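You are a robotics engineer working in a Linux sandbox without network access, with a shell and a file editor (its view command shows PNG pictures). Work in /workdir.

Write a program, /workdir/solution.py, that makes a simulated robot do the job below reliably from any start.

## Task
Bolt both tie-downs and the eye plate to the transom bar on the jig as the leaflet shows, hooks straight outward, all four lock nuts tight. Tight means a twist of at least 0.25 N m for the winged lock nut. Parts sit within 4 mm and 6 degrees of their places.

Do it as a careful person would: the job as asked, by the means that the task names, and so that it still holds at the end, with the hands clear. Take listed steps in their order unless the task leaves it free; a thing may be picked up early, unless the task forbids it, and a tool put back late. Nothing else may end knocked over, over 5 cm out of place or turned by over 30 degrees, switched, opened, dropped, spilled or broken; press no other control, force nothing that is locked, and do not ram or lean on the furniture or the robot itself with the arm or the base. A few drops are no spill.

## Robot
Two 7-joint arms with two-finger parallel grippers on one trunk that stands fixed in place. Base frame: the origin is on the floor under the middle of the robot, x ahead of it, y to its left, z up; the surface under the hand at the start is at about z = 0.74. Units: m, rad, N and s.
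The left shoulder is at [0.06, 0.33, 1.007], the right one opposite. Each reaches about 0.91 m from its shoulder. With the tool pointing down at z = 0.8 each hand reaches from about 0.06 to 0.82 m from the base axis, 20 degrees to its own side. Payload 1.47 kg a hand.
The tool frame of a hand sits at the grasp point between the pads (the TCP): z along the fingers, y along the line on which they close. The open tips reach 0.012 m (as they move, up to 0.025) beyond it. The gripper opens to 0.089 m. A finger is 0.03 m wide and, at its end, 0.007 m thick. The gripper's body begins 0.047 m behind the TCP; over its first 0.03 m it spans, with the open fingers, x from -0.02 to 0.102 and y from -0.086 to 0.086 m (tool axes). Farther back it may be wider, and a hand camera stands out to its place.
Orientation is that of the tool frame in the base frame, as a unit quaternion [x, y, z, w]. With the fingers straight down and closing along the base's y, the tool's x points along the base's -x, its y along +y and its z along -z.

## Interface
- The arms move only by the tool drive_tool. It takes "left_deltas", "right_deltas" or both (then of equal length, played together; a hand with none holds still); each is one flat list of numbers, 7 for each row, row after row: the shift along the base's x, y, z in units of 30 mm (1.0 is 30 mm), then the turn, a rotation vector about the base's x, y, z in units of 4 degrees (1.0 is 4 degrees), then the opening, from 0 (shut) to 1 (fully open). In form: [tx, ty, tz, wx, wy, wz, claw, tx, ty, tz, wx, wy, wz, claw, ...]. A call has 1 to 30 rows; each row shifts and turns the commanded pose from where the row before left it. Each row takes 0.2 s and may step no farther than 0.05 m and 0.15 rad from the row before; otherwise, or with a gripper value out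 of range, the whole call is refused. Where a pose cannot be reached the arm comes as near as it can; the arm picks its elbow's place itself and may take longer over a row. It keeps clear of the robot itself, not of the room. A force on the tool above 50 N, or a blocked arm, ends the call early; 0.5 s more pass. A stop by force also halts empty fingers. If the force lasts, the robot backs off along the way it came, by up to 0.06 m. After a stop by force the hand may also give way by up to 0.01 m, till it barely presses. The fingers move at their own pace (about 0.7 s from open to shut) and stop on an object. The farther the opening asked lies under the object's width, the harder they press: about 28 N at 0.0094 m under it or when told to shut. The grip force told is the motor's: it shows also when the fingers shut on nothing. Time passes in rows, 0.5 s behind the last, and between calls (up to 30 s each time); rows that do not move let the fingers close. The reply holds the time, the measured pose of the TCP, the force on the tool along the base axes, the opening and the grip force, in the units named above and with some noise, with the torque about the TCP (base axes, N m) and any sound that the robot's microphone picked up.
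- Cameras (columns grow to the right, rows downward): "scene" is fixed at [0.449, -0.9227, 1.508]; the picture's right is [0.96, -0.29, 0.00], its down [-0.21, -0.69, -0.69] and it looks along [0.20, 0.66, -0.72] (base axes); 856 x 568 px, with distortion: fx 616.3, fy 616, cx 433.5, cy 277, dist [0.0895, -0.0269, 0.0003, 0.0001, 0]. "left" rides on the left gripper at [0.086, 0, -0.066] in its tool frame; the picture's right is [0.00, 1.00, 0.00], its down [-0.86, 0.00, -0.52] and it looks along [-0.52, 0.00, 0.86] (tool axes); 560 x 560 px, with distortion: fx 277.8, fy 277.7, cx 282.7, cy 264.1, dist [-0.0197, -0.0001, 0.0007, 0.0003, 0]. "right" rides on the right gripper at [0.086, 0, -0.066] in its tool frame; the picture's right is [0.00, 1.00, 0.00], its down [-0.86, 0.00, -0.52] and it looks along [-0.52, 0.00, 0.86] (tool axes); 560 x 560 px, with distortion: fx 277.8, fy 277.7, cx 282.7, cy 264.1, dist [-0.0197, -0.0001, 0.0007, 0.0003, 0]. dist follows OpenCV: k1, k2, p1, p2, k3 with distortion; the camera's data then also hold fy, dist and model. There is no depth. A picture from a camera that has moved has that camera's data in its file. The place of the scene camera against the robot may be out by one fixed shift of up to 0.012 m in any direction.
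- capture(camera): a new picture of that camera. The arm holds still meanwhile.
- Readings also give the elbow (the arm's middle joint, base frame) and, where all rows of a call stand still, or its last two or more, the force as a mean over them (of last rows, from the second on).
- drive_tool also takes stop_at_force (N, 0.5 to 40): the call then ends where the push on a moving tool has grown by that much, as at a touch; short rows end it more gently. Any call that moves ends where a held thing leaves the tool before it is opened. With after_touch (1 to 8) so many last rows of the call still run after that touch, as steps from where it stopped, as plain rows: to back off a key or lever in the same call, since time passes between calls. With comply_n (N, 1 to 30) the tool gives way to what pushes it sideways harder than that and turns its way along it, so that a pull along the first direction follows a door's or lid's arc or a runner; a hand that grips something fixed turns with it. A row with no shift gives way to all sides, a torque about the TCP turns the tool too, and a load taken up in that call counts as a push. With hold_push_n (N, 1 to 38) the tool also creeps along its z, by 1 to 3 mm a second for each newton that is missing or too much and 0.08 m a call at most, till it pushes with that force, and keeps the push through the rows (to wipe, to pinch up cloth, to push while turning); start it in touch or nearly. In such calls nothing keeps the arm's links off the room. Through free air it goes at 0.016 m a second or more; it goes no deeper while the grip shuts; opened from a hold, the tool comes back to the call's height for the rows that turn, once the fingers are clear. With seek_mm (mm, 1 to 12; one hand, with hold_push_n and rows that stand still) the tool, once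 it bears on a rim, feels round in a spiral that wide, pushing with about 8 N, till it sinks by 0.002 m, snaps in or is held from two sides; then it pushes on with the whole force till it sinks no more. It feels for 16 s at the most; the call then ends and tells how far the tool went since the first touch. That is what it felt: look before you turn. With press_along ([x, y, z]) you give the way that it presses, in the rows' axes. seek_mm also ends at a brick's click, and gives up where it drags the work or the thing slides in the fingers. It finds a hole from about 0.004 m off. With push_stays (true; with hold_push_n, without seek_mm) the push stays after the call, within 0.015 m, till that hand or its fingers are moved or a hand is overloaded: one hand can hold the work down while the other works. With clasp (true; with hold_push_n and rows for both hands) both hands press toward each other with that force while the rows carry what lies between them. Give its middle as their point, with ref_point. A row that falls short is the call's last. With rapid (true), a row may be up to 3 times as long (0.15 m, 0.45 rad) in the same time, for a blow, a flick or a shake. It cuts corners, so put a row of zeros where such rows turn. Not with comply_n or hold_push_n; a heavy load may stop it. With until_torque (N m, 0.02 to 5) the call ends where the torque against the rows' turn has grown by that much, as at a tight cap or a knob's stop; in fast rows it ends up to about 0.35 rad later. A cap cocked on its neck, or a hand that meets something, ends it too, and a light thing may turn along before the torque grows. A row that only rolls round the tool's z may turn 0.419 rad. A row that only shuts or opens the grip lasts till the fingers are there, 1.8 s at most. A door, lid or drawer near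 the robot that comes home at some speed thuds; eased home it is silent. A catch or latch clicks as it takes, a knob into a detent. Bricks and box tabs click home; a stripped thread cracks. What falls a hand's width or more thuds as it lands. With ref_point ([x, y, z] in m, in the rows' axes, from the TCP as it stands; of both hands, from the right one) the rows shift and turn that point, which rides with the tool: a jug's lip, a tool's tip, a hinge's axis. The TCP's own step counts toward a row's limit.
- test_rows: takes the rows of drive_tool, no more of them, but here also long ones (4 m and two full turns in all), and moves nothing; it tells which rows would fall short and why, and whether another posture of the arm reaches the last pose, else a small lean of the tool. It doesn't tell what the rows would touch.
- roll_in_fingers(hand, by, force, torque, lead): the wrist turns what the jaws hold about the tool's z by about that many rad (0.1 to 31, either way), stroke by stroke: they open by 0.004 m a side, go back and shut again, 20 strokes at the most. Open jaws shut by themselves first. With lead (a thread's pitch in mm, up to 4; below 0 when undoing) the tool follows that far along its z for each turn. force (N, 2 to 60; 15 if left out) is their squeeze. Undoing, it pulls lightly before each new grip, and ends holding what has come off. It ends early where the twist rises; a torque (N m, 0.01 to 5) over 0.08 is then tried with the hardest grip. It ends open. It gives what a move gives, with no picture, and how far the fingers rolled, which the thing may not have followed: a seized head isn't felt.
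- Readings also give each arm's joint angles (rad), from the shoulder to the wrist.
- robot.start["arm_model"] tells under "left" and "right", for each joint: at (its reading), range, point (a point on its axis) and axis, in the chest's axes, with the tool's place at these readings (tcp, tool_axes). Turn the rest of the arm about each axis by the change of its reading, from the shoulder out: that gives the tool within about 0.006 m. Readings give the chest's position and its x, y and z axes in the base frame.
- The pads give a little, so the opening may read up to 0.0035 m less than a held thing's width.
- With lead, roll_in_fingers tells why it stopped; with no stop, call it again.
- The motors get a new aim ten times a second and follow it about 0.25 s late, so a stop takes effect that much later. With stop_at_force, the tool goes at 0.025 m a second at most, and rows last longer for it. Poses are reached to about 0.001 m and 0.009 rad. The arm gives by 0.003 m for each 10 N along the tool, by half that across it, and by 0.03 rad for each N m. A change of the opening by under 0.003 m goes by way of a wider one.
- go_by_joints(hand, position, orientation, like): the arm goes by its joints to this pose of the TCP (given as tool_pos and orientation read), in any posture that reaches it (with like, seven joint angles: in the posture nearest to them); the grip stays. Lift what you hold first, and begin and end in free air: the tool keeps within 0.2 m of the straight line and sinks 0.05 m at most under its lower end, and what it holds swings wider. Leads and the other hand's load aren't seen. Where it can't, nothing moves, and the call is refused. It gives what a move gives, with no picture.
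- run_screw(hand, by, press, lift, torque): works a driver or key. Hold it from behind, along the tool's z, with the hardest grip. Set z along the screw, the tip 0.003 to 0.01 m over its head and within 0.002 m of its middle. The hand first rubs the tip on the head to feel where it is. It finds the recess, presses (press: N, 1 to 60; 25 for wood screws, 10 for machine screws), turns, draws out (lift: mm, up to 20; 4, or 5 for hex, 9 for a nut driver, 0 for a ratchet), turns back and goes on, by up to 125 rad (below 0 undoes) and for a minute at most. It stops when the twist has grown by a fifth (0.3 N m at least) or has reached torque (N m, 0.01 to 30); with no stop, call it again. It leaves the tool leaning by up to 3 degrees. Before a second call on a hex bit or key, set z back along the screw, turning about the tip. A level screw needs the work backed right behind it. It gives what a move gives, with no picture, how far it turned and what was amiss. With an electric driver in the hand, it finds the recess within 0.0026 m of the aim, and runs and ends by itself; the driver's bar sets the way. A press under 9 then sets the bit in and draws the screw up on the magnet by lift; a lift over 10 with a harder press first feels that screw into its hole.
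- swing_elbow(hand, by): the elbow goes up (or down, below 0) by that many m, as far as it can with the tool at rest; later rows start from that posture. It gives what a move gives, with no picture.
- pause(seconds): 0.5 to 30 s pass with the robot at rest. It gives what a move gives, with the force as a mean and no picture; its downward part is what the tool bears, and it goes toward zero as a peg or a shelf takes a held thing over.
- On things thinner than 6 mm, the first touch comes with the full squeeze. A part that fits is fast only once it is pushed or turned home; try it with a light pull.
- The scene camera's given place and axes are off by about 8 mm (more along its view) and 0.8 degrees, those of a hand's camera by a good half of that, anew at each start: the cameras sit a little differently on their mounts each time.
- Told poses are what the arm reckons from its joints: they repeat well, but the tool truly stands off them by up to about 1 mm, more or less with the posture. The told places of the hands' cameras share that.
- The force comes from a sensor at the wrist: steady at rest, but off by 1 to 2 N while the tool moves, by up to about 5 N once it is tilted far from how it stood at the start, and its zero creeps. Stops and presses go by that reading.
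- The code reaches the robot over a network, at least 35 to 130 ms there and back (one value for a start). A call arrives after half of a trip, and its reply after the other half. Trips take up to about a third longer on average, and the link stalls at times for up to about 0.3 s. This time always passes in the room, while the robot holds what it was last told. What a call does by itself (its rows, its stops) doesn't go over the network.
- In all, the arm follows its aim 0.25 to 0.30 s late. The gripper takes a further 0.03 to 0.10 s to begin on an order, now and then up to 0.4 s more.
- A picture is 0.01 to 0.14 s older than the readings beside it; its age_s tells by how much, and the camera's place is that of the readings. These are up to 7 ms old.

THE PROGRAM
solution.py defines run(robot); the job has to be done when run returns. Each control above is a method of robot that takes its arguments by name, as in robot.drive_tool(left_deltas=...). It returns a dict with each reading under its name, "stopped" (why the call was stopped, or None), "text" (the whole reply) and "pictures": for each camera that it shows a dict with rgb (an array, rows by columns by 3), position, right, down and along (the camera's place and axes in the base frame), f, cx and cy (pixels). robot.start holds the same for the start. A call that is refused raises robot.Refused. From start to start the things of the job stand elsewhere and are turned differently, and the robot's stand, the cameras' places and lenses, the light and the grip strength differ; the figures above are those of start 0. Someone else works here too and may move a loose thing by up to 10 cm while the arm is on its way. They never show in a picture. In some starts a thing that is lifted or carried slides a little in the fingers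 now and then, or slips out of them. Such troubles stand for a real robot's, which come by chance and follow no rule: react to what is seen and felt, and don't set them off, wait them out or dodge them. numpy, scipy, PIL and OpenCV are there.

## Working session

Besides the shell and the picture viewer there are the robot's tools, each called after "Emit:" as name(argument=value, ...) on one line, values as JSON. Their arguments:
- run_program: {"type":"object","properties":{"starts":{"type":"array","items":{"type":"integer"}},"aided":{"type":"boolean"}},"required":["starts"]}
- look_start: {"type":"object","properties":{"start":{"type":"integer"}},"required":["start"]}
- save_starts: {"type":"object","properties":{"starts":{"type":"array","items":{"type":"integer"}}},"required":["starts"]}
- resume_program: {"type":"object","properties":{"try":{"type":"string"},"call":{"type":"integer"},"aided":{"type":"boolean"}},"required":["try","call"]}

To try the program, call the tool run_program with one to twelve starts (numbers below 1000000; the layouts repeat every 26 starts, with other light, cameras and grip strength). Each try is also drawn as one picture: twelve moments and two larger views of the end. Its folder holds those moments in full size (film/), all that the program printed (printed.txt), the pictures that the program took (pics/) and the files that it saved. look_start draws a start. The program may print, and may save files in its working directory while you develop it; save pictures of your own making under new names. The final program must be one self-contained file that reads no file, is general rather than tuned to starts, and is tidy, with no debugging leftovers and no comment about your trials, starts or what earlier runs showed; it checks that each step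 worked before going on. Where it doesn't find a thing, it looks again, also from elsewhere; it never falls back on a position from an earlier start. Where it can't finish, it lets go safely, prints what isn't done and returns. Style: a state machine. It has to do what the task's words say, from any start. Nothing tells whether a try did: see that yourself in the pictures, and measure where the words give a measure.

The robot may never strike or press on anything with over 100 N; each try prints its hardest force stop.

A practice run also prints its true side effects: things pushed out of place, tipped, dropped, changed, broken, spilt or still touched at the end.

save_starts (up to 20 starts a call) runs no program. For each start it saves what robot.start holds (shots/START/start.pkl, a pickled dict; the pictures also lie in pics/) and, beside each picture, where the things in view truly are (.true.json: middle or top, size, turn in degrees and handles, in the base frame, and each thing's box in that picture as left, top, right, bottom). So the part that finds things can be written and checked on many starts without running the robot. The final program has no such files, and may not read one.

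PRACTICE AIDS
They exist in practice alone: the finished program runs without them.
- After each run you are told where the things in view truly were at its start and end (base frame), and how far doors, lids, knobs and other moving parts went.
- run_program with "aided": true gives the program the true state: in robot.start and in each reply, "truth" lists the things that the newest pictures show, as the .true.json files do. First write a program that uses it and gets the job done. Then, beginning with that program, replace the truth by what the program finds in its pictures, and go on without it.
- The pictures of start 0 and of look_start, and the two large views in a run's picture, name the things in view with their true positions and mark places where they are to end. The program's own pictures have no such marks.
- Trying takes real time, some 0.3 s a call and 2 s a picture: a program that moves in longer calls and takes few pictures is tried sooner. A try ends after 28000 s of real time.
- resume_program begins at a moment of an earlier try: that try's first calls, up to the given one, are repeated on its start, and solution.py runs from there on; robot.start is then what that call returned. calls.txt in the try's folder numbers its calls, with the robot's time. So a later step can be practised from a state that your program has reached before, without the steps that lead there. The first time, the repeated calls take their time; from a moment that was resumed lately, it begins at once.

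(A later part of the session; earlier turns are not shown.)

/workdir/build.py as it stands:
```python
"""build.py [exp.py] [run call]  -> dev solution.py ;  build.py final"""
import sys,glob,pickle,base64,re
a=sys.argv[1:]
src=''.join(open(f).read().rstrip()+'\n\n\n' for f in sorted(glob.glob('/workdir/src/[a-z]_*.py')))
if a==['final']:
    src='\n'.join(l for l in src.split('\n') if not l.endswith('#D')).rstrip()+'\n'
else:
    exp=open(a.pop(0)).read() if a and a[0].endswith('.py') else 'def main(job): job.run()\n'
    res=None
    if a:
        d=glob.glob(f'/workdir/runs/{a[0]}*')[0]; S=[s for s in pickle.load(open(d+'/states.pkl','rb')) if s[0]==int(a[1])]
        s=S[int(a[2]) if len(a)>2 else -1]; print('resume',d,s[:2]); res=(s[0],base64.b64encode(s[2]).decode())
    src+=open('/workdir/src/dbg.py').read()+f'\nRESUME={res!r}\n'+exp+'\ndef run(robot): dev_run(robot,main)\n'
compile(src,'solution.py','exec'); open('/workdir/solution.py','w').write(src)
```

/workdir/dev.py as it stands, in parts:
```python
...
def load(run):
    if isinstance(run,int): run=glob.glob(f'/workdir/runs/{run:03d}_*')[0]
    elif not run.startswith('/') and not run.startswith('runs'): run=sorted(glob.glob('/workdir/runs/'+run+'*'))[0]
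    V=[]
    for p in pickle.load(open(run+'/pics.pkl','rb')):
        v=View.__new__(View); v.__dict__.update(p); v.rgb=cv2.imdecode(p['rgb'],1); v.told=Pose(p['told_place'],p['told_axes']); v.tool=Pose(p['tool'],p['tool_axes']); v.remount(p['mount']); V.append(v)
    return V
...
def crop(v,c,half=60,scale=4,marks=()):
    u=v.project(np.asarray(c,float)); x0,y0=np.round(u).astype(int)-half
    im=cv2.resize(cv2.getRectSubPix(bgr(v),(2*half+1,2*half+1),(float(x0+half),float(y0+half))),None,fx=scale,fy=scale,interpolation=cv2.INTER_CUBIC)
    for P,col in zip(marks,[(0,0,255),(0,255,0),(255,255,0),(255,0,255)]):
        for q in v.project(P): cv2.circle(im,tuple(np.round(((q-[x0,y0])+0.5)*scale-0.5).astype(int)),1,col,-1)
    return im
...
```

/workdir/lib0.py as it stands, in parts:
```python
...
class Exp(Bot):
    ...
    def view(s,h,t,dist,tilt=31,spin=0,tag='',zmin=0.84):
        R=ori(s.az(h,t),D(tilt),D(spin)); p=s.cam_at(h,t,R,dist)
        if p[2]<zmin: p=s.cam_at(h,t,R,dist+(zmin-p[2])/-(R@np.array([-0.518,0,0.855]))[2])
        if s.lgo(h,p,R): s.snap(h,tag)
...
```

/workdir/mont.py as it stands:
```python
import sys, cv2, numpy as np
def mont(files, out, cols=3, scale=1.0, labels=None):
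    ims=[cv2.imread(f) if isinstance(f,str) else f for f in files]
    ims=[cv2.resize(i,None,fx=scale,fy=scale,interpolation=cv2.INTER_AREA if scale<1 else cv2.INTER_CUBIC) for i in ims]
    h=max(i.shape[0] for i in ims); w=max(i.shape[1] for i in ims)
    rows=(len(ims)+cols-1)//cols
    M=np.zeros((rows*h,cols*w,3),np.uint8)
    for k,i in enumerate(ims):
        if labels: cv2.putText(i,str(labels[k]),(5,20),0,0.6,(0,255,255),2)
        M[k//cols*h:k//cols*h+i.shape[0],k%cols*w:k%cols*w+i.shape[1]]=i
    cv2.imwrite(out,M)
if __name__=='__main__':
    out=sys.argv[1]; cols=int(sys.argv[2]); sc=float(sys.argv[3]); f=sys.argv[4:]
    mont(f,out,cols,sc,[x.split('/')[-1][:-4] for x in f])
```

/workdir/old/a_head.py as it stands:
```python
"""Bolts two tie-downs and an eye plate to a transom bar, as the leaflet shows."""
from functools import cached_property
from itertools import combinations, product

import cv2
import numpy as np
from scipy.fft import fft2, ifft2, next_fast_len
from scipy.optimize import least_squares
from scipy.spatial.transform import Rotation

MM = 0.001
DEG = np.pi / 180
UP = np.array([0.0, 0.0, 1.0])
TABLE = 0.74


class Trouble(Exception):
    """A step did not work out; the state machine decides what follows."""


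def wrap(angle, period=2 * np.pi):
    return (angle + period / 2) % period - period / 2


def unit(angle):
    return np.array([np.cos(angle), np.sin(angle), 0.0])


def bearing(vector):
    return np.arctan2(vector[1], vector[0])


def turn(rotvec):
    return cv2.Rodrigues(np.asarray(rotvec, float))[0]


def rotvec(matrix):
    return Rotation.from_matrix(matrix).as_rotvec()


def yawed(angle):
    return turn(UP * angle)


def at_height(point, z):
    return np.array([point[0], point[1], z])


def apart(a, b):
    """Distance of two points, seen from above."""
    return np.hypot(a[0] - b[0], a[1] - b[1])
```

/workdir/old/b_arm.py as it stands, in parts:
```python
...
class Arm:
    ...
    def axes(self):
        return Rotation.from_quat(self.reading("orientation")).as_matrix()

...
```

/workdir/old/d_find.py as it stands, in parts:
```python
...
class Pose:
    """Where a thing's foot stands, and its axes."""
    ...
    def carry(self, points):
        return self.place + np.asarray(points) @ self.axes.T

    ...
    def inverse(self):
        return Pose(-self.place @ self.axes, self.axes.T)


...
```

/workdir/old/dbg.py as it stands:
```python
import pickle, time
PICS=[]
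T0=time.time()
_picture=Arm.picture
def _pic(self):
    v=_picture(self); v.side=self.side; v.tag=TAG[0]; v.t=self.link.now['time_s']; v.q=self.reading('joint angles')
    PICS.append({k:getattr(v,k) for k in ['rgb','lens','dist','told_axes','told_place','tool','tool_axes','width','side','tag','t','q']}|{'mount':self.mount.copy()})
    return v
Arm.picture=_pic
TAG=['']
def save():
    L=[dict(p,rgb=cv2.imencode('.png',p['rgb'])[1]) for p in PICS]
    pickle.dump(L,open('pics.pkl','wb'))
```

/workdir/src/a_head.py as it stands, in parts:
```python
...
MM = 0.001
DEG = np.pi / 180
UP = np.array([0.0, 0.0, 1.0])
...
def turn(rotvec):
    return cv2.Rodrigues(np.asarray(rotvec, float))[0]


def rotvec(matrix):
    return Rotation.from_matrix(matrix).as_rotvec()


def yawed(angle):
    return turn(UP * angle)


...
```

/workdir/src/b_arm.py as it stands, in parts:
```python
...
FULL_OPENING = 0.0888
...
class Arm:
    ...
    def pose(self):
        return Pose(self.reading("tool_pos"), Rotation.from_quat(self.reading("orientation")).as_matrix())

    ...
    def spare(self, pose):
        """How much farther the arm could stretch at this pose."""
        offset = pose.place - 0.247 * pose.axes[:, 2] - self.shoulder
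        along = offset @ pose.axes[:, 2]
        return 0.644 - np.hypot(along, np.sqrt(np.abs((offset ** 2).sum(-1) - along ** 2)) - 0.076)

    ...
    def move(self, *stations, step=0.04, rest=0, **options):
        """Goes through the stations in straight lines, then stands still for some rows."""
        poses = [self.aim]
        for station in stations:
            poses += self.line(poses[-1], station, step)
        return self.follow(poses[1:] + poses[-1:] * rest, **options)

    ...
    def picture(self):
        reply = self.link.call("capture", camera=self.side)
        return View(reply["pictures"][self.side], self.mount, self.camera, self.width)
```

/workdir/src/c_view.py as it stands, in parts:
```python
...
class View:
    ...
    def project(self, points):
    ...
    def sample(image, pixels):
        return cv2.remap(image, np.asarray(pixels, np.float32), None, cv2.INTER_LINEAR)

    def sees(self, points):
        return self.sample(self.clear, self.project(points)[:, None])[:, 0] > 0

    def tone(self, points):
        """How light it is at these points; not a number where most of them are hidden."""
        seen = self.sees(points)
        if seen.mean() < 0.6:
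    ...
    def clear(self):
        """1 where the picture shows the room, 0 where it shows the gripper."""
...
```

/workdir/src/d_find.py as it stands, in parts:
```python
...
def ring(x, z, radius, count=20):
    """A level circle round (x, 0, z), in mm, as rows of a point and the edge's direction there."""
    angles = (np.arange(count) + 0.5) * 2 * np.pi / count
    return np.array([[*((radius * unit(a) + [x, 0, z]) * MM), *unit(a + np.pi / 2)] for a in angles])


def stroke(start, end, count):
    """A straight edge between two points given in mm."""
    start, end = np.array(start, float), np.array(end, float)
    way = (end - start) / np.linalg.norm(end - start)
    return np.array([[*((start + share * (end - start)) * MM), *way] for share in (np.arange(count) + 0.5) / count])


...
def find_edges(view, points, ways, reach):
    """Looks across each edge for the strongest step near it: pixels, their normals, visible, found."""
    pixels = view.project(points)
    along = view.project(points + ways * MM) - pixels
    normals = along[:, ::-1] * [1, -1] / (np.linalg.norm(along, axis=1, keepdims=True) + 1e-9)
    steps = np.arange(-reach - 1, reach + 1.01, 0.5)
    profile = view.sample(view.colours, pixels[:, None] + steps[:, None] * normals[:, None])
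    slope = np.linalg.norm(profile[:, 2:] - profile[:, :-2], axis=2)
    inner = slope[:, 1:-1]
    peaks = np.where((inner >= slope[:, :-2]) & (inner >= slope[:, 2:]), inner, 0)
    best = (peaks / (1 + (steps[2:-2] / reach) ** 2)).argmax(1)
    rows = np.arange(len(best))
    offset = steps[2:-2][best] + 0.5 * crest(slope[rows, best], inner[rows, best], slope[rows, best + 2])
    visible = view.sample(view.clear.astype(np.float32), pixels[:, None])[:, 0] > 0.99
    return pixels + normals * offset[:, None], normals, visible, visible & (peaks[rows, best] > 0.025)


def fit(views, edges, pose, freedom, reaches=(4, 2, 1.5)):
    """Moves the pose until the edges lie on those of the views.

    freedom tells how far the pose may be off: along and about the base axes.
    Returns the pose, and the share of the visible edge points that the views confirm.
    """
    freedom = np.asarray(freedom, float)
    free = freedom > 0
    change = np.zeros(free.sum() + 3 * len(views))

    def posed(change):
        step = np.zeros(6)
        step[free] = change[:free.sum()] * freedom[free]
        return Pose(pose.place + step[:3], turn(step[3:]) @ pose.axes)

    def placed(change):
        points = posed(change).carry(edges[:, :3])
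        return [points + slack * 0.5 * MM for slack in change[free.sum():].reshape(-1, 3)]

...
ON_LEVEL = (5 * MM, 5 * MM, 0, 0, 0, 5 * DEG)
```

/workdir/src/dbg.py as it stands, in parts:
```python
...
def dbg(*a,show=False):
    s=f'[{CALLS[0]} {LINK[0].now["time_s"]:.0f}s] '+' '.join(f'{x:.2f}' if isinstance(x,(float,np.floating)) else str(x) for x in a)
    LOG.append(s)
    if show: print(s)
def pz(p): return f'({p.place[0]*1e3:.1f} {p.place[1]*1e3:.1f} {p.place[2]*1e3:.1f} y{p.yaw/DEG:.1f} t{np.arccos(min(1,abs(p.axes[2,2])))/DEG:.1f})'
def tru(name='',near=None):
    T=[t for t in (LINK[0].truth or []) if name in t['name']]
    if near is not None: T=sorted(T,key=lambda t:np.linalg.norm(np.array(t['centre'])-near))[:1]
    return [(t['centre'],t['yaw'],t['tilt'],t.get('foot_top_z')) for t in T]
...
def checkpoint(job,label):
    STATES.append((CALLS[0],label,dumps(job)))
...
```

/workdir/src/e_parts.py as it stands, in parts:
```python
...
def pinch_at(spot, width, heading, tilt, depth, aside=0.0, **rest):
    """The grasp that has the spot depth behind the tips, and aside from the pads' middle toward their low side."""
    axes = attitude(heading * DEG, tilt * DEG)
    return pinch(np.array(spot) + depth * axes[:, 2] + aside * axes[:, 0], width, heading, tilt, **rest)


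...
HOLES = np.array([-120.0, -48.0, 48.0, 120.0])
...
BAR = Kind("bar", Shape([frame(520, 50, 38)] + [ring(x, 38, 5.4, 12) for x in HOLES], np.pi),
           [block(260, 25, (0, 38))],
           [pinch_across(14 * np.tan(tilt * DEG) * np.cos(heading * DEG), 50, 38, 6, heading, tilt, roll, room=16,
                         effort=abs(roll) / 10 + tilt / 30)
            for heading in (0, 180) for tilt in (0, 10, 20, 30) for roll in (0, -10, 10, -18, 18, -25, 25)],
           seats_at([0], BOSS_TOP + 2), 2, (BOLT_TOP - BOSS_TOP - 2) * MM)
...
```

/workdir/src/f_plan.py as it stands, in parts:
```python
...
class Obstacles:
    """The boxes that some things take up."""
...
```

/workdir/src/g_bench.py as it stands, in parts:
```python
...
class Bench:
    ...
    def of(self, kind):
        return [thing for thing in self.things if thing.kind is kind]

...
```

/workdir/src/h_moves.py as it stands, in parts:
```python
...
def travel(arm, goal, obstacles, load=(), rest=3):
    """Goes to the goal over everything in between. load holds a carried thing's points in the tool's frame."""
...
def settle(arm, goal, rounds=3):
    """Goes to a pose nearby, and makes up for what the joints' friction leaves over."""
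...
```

View /workdir/view/a.png

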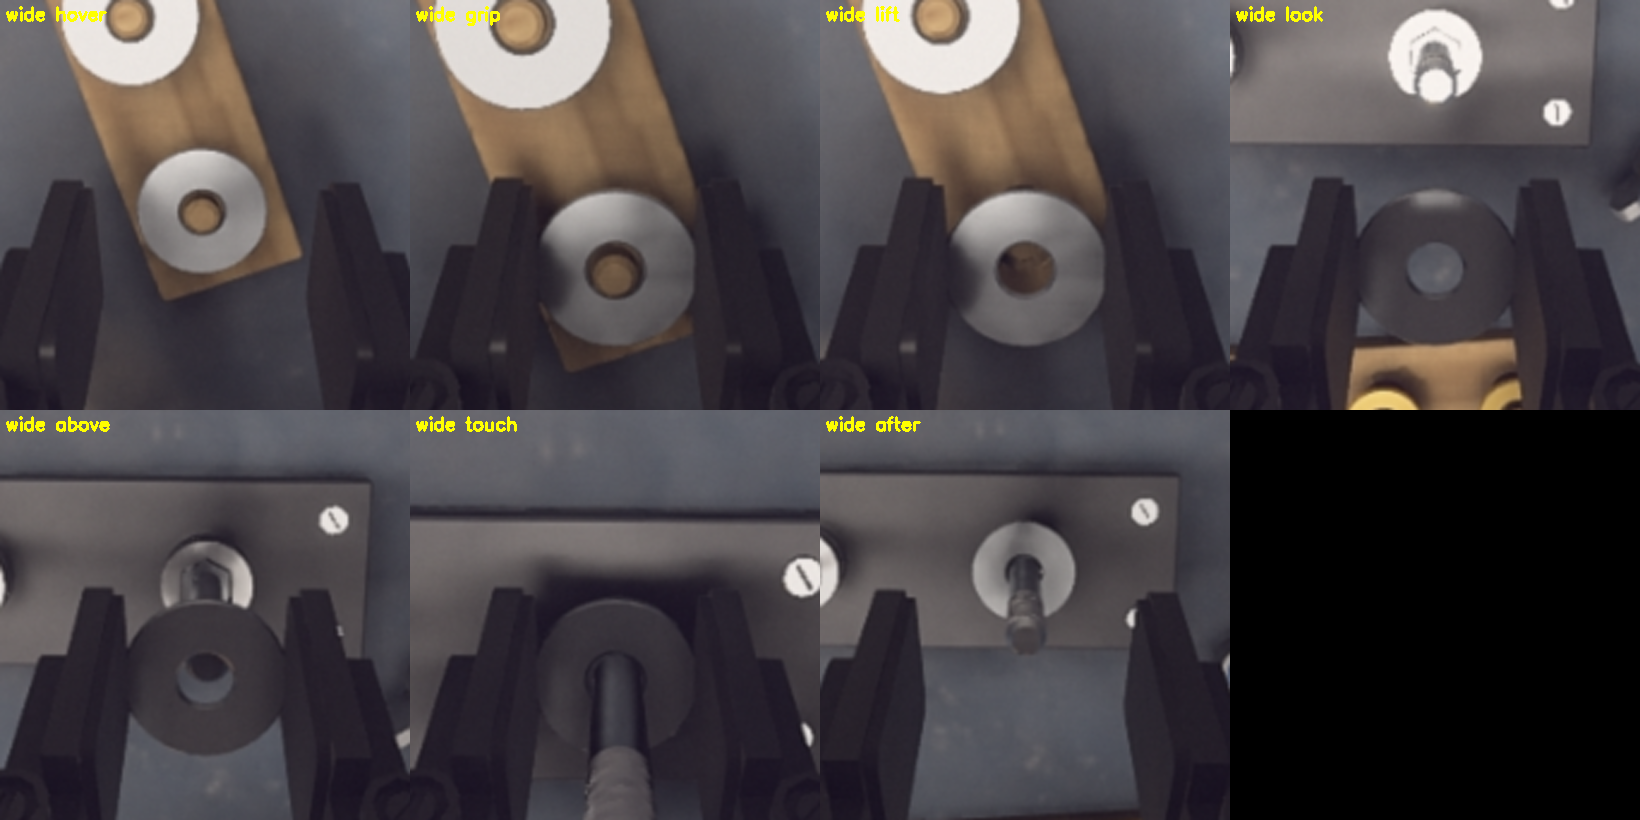

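View /workdir/view/b.png

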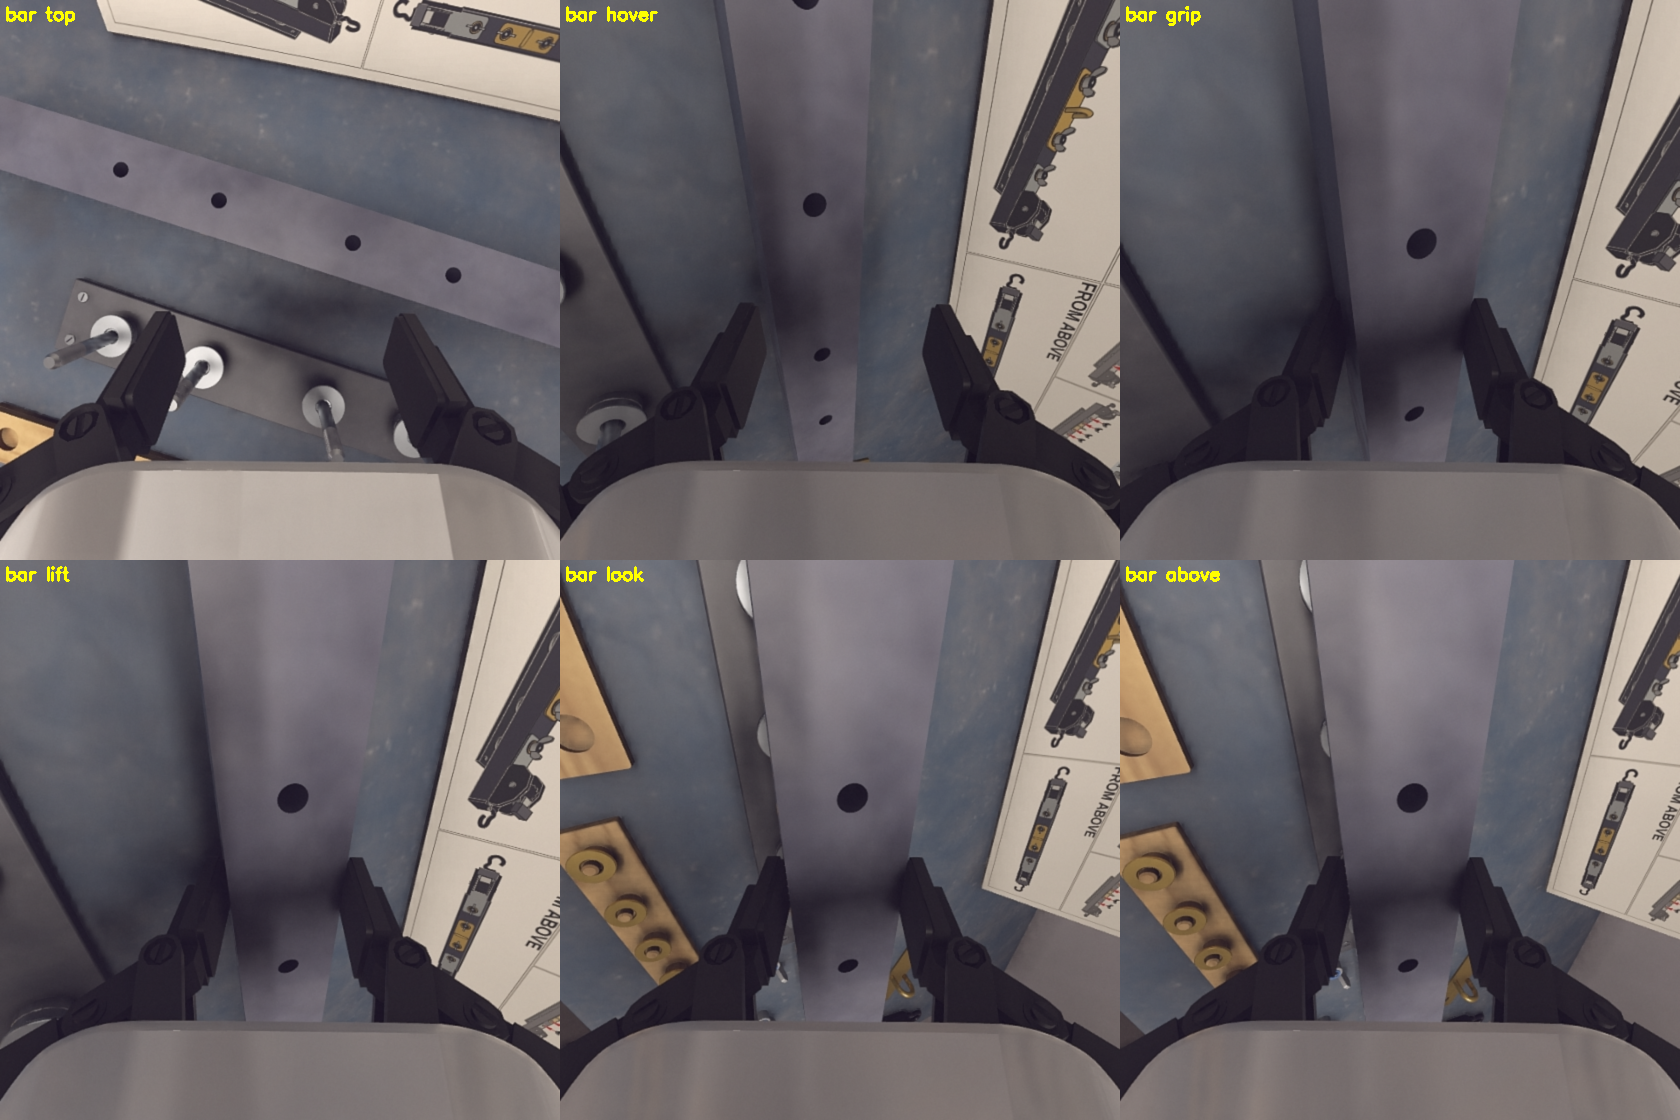

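```bash
cd /workdir; cat x2.py > x3.py; cat >> x3.py <<'E'
def main(job):
    B=job.bench; t=B.of(BAR)[0]; arm=job.arms[1]; O=Obstacles(B.things)
    travel(job.arms[0],job.arms[0].home,O,rest=1)
    arm.opening=FULL_OPENING
    g=pinch_at((0,0,38),FULL_OPENING/MM,-90,45,0,15); T=t.pose@g.tool; dbg(pz(T),arm.spare(T),show=True)
    travel(arm,T+0.02*UP,O); TAG[0]='hover'; v=arm.picture(); q,sup=fit([v],BAR.shape.edges,t.pose,ON_LEVEL); dbg(pz(t.pose),pz(q),sup,show=True); t.pose=q
    T=t.pose@g.tool; settle(arm,T+0.004*UP,1)
    arm.move(arm.aim-0.012*UP,step=0.001,stop_at_force=5); dbg('touch',(arm.pose.place-T.place)/MM,arm.force,show=True); TAG[0]='touch'; arm.picture()
    arm.move(arm.aim-0.001*UP,rest=2); dbg('press',(arm.pose.place-T.place)/MM,arm.force,show=True)
    for k in range(4):
        arm.move(arm.aim+np.array([-0.014,-0.01,0]),step=0.004); dbg('drag',(arm.pose.place-T.place)/MM,arm.force,tru('bar'),show=True)
    TAG[0]='dragged'; arm.picture()
    arm.move(arm.aim+0.03*UP,step=0.01,rest=2); TAG[0]='up'; v=arm.picture(); t.pose,sup=fit([v],BAR.shape.edges,t.pose+np.array([-0.055,-0.04,0]),ON_LEVEL); dbg(pz(t.pose),sup,tru('bar'),show=True)
    checkpoint(job,'dragged')
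E
python3 build.py x3.py 012 198
```

```text
resume /workdir/runs/012_start0 (198, 'wide done')
```

Emit:
resume_program(try="012_start0", call=198, aided=true)

```text
start 0: the program ran to its end; ended at 318 s after 15 calls; force stops 0; side effects: none; picture: runs/013_start0/film.png
truly, at the start (base frame, m): short hex bolt middle [0.574, 0.068, 0.777], turned -88.0 degrees; wide backing washer middle [0.567, 0.323, 0.76], turned -96.0 degrees; small gold washer middle [0.56, -0.134, 0.76], turned -86.0 degrees; short hex bolt middle [0.575, 0.026, 0.777], turned -88.0 degrees; wide backing washer middle [0.562, 0.273, 0.76], turned -96.0 degrees; small gold washer middle [0.563, -0.177, 0.76], turned -86.0 degrees; short hex bolt middle [0.576, -0.016, 0.777], turned -88.0 degrees; wide backing washer middle [0.557, 0.224, 0.76], turned -96.0 degrees; small gold washer middle [0.567, -0.22, 0.76], turned -86.0 degrees; short hex bolt middle [0.577, -0.058, 0.777], turned -88.0 degrees; wide backing washer middle [0.552, 0.174, 0.76], turned -96.0 degrees; small gold washer middle [0.57, -0.263, 0.76], turned -86.0 degrees; transom bar middle [0.806, -0.095, 0.759], turned -90.0 degrees; gold eye plate middle [0.831, -0.463, 0.761], turned 62.0 degrees; retractable tie-down middle [0.701, 0.31, 0.771], turned 71.0 degrees; retractable tie-down middle [0.81, -0.614, 0.771], turned -18.0 degrees
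truly, at the end (base frame, m): short hex bolt middle [0.685, 0.005, 0.785], turned -90.0 degrees; wide backing washer middle [0.686, 0.005, 0.761], turned -120.0 degrees; small gold washer middle [0.56, -0.134, 0.76], turned -86.0 degrees; short hex bolt middle [0.685, -0.068, 0.785], turned -90.0 degrees; wide backing washer middle [0.686, -0.068, 0.761], turned -140.0 degrees; small gold washer middle [0.563, -0.177, 0.76], turned -86.0 degrees; short hex bolt middle [0.685, -0.163, 0.785], turned -90.0 degrees; wide backing washer middle [0.686, -0.163, 0.761], turned -161.0 degrees; small gold washer middle [0.567, -0.22, 0.76], turned -86.0 degrees; short hex bolt middle [0.685, -0.235, 0.785], turned -90.0 degrees; wide backing washer middle [0.686, -0.235, 0.761], turned -160.0 degrees; small gold washer middle [0.57, -0.263, 0.76], turned -86.0 degrees; transom bar middle [0.751, -0.133, 0.759], turned -90.0 degrees; gold eye plate middle [0.831, -0.463, 0.761], turned 62.0 degrees; retractable tie-down middle [0.701, 0.31, 0.771], turned 71.0 degrees; retractable tie-down middle [0.81, -0.614, 0.771], turned -18.0 degrees
[199 298s] (808.4 -94.2 797.2 y0.2 t45.0) 0.08
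[201 303s] (806.3 -94.2 740.0 y90.2 t0.0) (806.6 -94.8 740.0 y90.1 t0.0) 0.84
[204 309s] touch [ 0.27 -0.02 -5.06] [-1.4 -0.8  2.9]
[206 310s] press [ 0.27 -0.02 -5.06] [-2.1 -1.2  4.1]
[207 312s] drag [-12.73  -7.92  -4.76] [2.2 1.5 4.7] [([0.795, -0.101, 0.759], -90.0, 0, [0.74, 0.778])]
[208 313s] drag [-26.63 -17.52  -4.46] [2.3 2.2 4.3] [([0.782, -0.111, 0.759], -90.0, 0, [0.74, 0.778])]
[209 315s] drag [-40.53 -27.72  -4.56] [2.5 2.3 4.3] [([0.768, -0.121, 0.759], -90.0, 0, [0.74, 0.778])]
[210 316s] drag [-54.43 -37.42  -4.46] [2.7 2.3 4.6] [([0.754, -0.131, 0.759], -90.0, 0, [0.74, 0.778])]
[213 318s] (752.3 -133.0 740.0 y89.9 t0.0) 0.86 [([0.751, -0.133, 0.759], -90.0, 0, [0.74, 0.778])]
real 307 sim 318.3 calls 213 pics 4
```

```bash
cd /workdir; python3 - <<'E'
s=open('/workdir/src/c_view.py').read()
s=s.replace('''    def sees(self, points):
        return self.sample(self.clear, self.project(points)[:, None])[:, 0] > 0
''','''    def sees(self, points):
        """Which points the gripper does not hide: those clear of it, and those between its pads."""
        x, y, z = self.tool.inverse.carry(points).T
        held = (np.abs(y) < self.width / 2 - 0.5 * MM) & (np.abs(x) < 0.025) & (np.abs(z) < 0.03)
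        return held | (self.sample(self.clear, self.project(points)[:, None])[:, 0] > 0)
''')
open('/workdir/src/c_view.py','w').write(s)
s=open('/workdir/src/d_find.py').read()
s=s.replace("visible = view.sample(view.clear.astype(np.float32), pixels[:, None])[:, 0] > 0.99","visible = view.sees(points)")
s=s.replace('''def fit(views, edges, pose, freedom, reaches=(4, 2, 1.5)):''','''def fit(views, edges, pose, freedom, reaches=(4, 2, 1.5), about=None):''')
s=s.replace("freedom tells how far the pose may be off: along and about the base axes.","freedom tells how far the pose may be off, along and about its own axes or those of the pose about.")
s=s.replace('''    free = freedom > 0
''','''    free = freedom > 0
    about = about or pose
    inside = about.inverse @ pose
''')
s=s.replace("return Pose(pose.place + step[:3], turn(step[3:]) @ pose.axes)","return about @ Pose(step[:3], turn(step[3:])) @ inside")
s=s.replace("return [points + slack * 0.5 * MM for slack in change[free.sum():].reshape(-1, 3)]","return [points + slack * 0.5 * MM * (len(views) > 1) for slack in change[free.sum():].reshape(-1, 3)]")
open('/workdir/src/d_find.py','w').write(s)
E
cat > t.py <<'E'
from dev import *
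V=load('012'); ims=[]
for v in V:
    if v.tag=='bar grip': held=v.tool.inverse@Pose((.8062,-.0947,.74),90.2*DEG)
    if v.tag in('bar lift','bar look','bar above'):
        E=np.vstack([stroke((-150,y,38),(130,y,38),40) for y in (-25,25)]+[ring(x,38,5.4,16) for x in HOLES])
        ab=v.tool@Pose((0,0,.012))
        q,sup=fit([v],E,v.tool@held,(3*MM,2*MM,4*MM,5*DEG,3*DEG,1*DEG),(16,10,6,3,1.5),ab)
        print(v.tag,pz(q),q.carry([0,0,.019])/MM,rotvec(q.axes@yawed(-q.yaw))/DEG,sup,[(t['centre'],t['tilt']) for t in v.truth if 'bar' in t['name']])
        ims.append(crop(v,v.place+v.axes[:,2],279,1,[q.carry(E[:,:3]),(v.tool@held).carry(E[:,:3])]))
mont(ims,'view/a.png',3)
E
python3 t.py
```

```text
bar lift (813.8 -96.8 752.4 y89.4 t14.4) [809.214  -95.7545 770.7769] [ -3.2904 -13.9796   0.3871] 0.4583333333333333 [([0.808, -0.095, 0.767], 8)]
bar look (691.9 -115.8 827.6 y89.4 t10.0) [ 688.6194 -115.311   846.2954] [-1.4337 -9.8497  0.1142] 0.5555555555555556 [([0.688, -0.115, 0.845], 8)]
bar above (691.9 -117.2 822.1 y89.0 t12.5) [ 687.9558 -116.0037  840.6607] [ -3.5582 -12.0187   0.3535] 0.5138888888888888 [([0.687, -0.115, 0.837], 9)]
```

View /workdir/view/a.png

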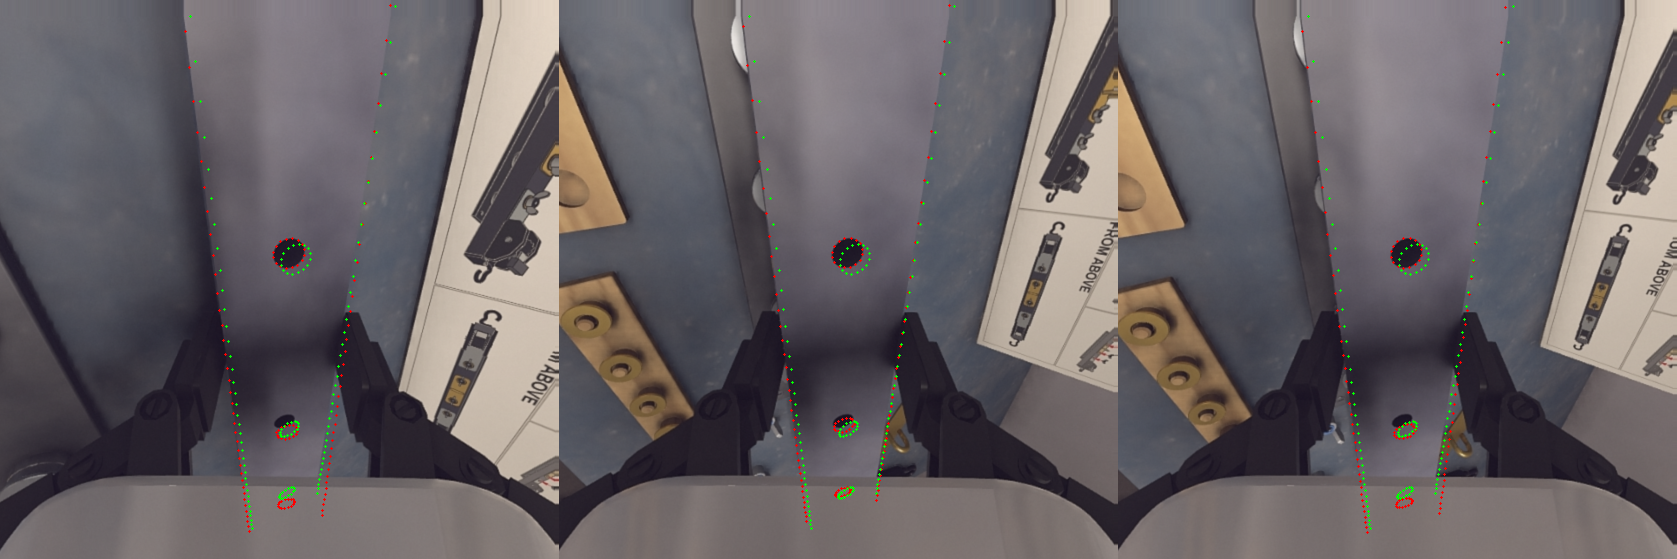

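```bash
cd /workdir && ls && wc -l src/* && cat build.py && cat src/a_head.py src/b_arm.py
```

```text
benches.pkl
build.py
cal0.pkl
cands.pkl
dev.py
geo.py
kin0.py
lib0.py
mont.py
mounts.pkl
old
p.out
pics
runs
shots
solution.py
src
start0
t.py
t2.py
view
x1.py
x2.py
x3.py
   83 src/a_head.py
  142 src/b_arm.py
  158 src/c_view.py
  133 src/d_find.py
   55 src/dbg.py
  130 src/e_parts.py
  154 src/f_plan.py
   60 src/g_bench.py
   42 src/h_moves.py
   26 src/j_job.py
  983 total
"""build.py [exp.py] [run call]  -> dev solution.py ;  build.py final"""
import sys,glob,pickle,base64,re
a=sys.argv[1:]
src=''.join(open(f).read().rstrip()+'\n\n\n' for f in sorted(glob.glob('/workdir/src/[a-z]_*.py')))
if a==['final']:
    src='\n'.join(l for l in src.split('\n') if not l.endswith('#D')).rstrip()+'\n'
else:
    exp=open(a.pop(0)).read() if a and a[0].endswith('.py') else 'def main(job): job.run()\n'
    res=None
    if a:
        d=glob.glob(f'/workdir/runs/{a[0]}*')[0]; S=[s for s in pickle.load(open(d+'/states.pkl','rb')) if s[0]==int(a[1])]
        s=S[int(a[2]) if len(a)>2 else -1]; print('resume',d,s[:2]); res=(s[0],base64.b64encode(s[2]).decode())
    src+=open('/workdir/src/dbg.py').read()+f'\nRESUME={res!r}\n'+exp+'\ndef run(robot): dev_run(robot,main)\n'
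compile(src,'solution.py','exec'); open('/workdir/solution.py','w').write(src)
"""Bolts two tie-downs and an eye plate to a transom bar, as the leaflet shows."""
from dataclasses import dataclass
from enum import Enum, auto
from functools import cache, cached_property
from itertools import combinations, product

import cv2
import numpy as np
from scipy.fft import fft2, ifft2, next_fast_len
from scipy.optimize import least_squares
from scipy.spatial.transform import Rotation

MM = 0.001
DEG = np.pi / 180
UP = np.array([0.0, 0.0, 1.0])
TABLE = 0.74


class Trouble(Exception):
    """A step did not work out; the state machine decides what follows."""


def wrap(angle, period=2 * np.pi):
    return (angle + period / 2) % period - period / 2


def unit(angle):
    return np.array([np.cos(angle), np.sin(angle), 0.0])


def bearing(vector):
    return np.arctan2(vector[..., 1], vector[..., 0])


def turn(rotvec):
    return cv2.Rodrigues(np.asarray(rotvec, float))[0]


def rotvec(matrix):
    return Rotation.from_matrix(matrix).as_rotvec()


def yawed(angle):
    return turn(UP * angle)


def at_height(point, z):
    return np.array([point[0], point[1], z])


def apart(a, b):
    """Distance of two points, seen from above."""
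    return np.hypot(a[0] - b[0], a[1] - b[1])


class Pose:
    """A place with axes; a single number for the axes is a turn about the upright."""

    def __init__(self, place, axes=0.0):
        self.place = np.array(place, float)
        self.axes = yawed(axes) if np.ndim(axes) == 0 else axes

    @property
    def yaw(self):
        return bearing(self.axes[:, 0])

    @property
    def inverse(self):
        return Pose(-self.place @ self.axes, self.axes.T)

    def carry(self, points):
        return self.place + np.asarray(points) @ self.axes.T

    def __matmul__(self, other):
        return Pose(self.carry(other.place), self.axes @ other.axes)

    def __add__(self, offset):
        return Pose(self.place + offset, self.axes)

    def __sub__(self, offset):
        return Pose(self.place - offset, self.axes)


# ---------------------------------------------------------------- the arms

FINGERS_DOWN = np.diag([1.0, -1.0, -1.0])
FULL_OPENING = 0.0888
CAMERA_PLACE = np.array([0.086, 0.0, -0.066])
CAMERA_AXIS = np.array([-0.518, 0.0, 0.855])
CAMERA_DOWN = 31 * DEG


def attitude(heading, tilt=0.0, roll=0.0):
    """Tool axes with the camera's side toward heading; the fingers lean that way by tilt, and left by roll."""
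    return yawed(heading) @ turn([roll, 0, 0]) @ turn([0, -tilt, 0]) @ FINGERS_DOWN


def lean_and_heading(axes):
    """Splits tool axes into a lean (a level rotation vector) and a heading."""
    normal = np.array([axes[1, 2], -axes[0, 2], 0.0])
    lean = normal / np.sinc(np.arccos(np.clip(-axes[2, 2], -1, 1)) / np.pi)
    return lean, bearing((turn(-lean) @ axes)[:, 0])


def tip_reach(opening):
    """How far the finger tips stand beyond the TCP: the fingers swing on links."""
    return np.sqrt(0.055 ** 2 - (opening / 2 - 0.009) ** 2) - 0.030


class Link:
    """The robot and its newest readings."""

    def __init__(self, robot):
        self.robot = robot
        self.now = robot.start

    def call(self, control, **arguments):
        try:
            reply = getattr(self.robot, control)(**arguments)
        except self.robot.Refused as refusal:
            raise Trouble(f"{control} was refused: {refusal}") from refusal
        if "time_s" in reply:
            self.now = reply
        return reply


class Arm:
    """One arm: its reach, its commanded pose, its moves and its camera."""

    def __init__(self, link, side):
        self.link, self.side = link, side
        self.sign = 1 if side == "left" else -1
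        self.shoulder = np.array(link.now["arm_model"][side]["point"][0]) + link.now["chest position"]
        self.camera = self.pose.inverse @ told_pose(link.now["pictures"][side])
        self.home = Pose(self.shoulder + [0.36, 0.14 * self.sign, 0.01], attitude(0.3 * self.sign, 0.2))
        self.mount = np.zeros(6)
        self.opening = FULL_OPENING
        self.aim = self.pose

    def reading(self, name):
        return np.array(self.link.now[f"{self.side}_{name}"], float)

    @property
    def pose(self):
        return Pose(self.reading("tool_pos"), Rotation.from_quat(self.reading("orientation")).as_matrix())

    @property
    def width(self):
        return float(self.reading("grip_width"))

    @property
    def force(self):
        return self.reading("ft_force")

    def outward(self, point):
        return bearing(point - self.shoulder)

    def spin(self, pose):
        """How far the wrist's last joint stands from its middle at this pose."""
        return wrap(lean_and_heading(pose.axes)[1] - self.outward(pose.place))

    def spare(self, pose):
        """How much farther the arm could stretch at this pose."""
        offset = pose.place - 0.247 * pose.axes[:, 2] - self.shoulder
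        along = offset @ pose.axes[:, 2]
        return 0.644 - np.hypot(along, np.sqrt(np.abs((offset ** 2).sum(-1) - along ** 2)) - 0.076)

    def within_reach(self, pose, spare=0.0):
        """The pose, drawn toward the shoulder as far as the arm's length asks."""
        for _ in range(3):
            pose = pose + unit(self.outward(pose.place)) * min(0.0, self.spare(pose) - spare)
        return pose

    def go_by_joints(self, pose):
        """Goes to the pose in the posture with the elbow above the line to the hand."""
        like = [-self.sign * self.outward(pose.place), 0.3, 0.0, 1.8, 0.0, 0.8, self.sign * self.spin(pose)]
        self.link.call("go_by_joints", hand=self.side, position=pose.place.tolist(),
                       orientation=Rotation.from_matrix(pose.axes).as_quat().tolist(), like=[float(v) for v in like])
        self.aim = self.pose

    def line(self, start, end, step, swing=0.13):
        """Poses along a straight line; the wrist turns the way that keeps it off its end stop."""
        first, last = (np.append(lean_and_heading(pose.axes)[0], self.outward(pose.place) + self.spin(pose))
                       for pose in (start, end))
        change = last - first
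        angle = np.linalg.norm(change[:3]) + abs(change[3])
        count = int(max(1, np.ceil(np.linalg.norm(end.place - start.place) / step), np.ceil(angle / swing)))
        poses = []
        for share in np.arange(1, count + 1) / count:
            blend = first + share * change
            pose = Pose(start.place + share * (end.place - start.place), turn(blend[:3]) @ attitude(blend[3]))
            poses.append(self.within_reach(pose))
        return poses

    def follow(self, poses, **options):
        """Drives through the poses, one row each. Returns why the arm stopped early, or None."""
        for first in range(0, len(poses), 30):
            rows = []
            for pose in poses[first:first + 30]:
                rows += [*(pose.place - self.aim.place) / 0.03, *rotvec(pose.axes @ self.aim.axes.T) / (4 * DEG),
                         min(1.0, self.opening / FULL_OPENING)]
                self.aim = pose
            options[f"{self.side}_deltas"] = [float(v) for v in rows]
            stopped = self.link.call("drive_tool", **options)["stopped"]
            if stopped:
                self.aim = self.pose
                return stopped
        return None

    def move(self, *stations, step=0.04, rest=0, **options):
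        """Goes through the stations in straight lines, then stands still for some rows."""
        poses = [self.aim]
        for station in stations:
            poses += self.line(poses[-1], station, step)
        return self.follow(poses[1:] + poses[-1:] * rest, **options)

    def grip(self, opening):
        self.opening = max(0.0, opening)
        self.follow([self.aim])

    def picture(self):
        reply = self.link.call("capture", camera=self.side)
        return View(reply["pictures"][self.side], self.mount, self.camera, self.width)
```

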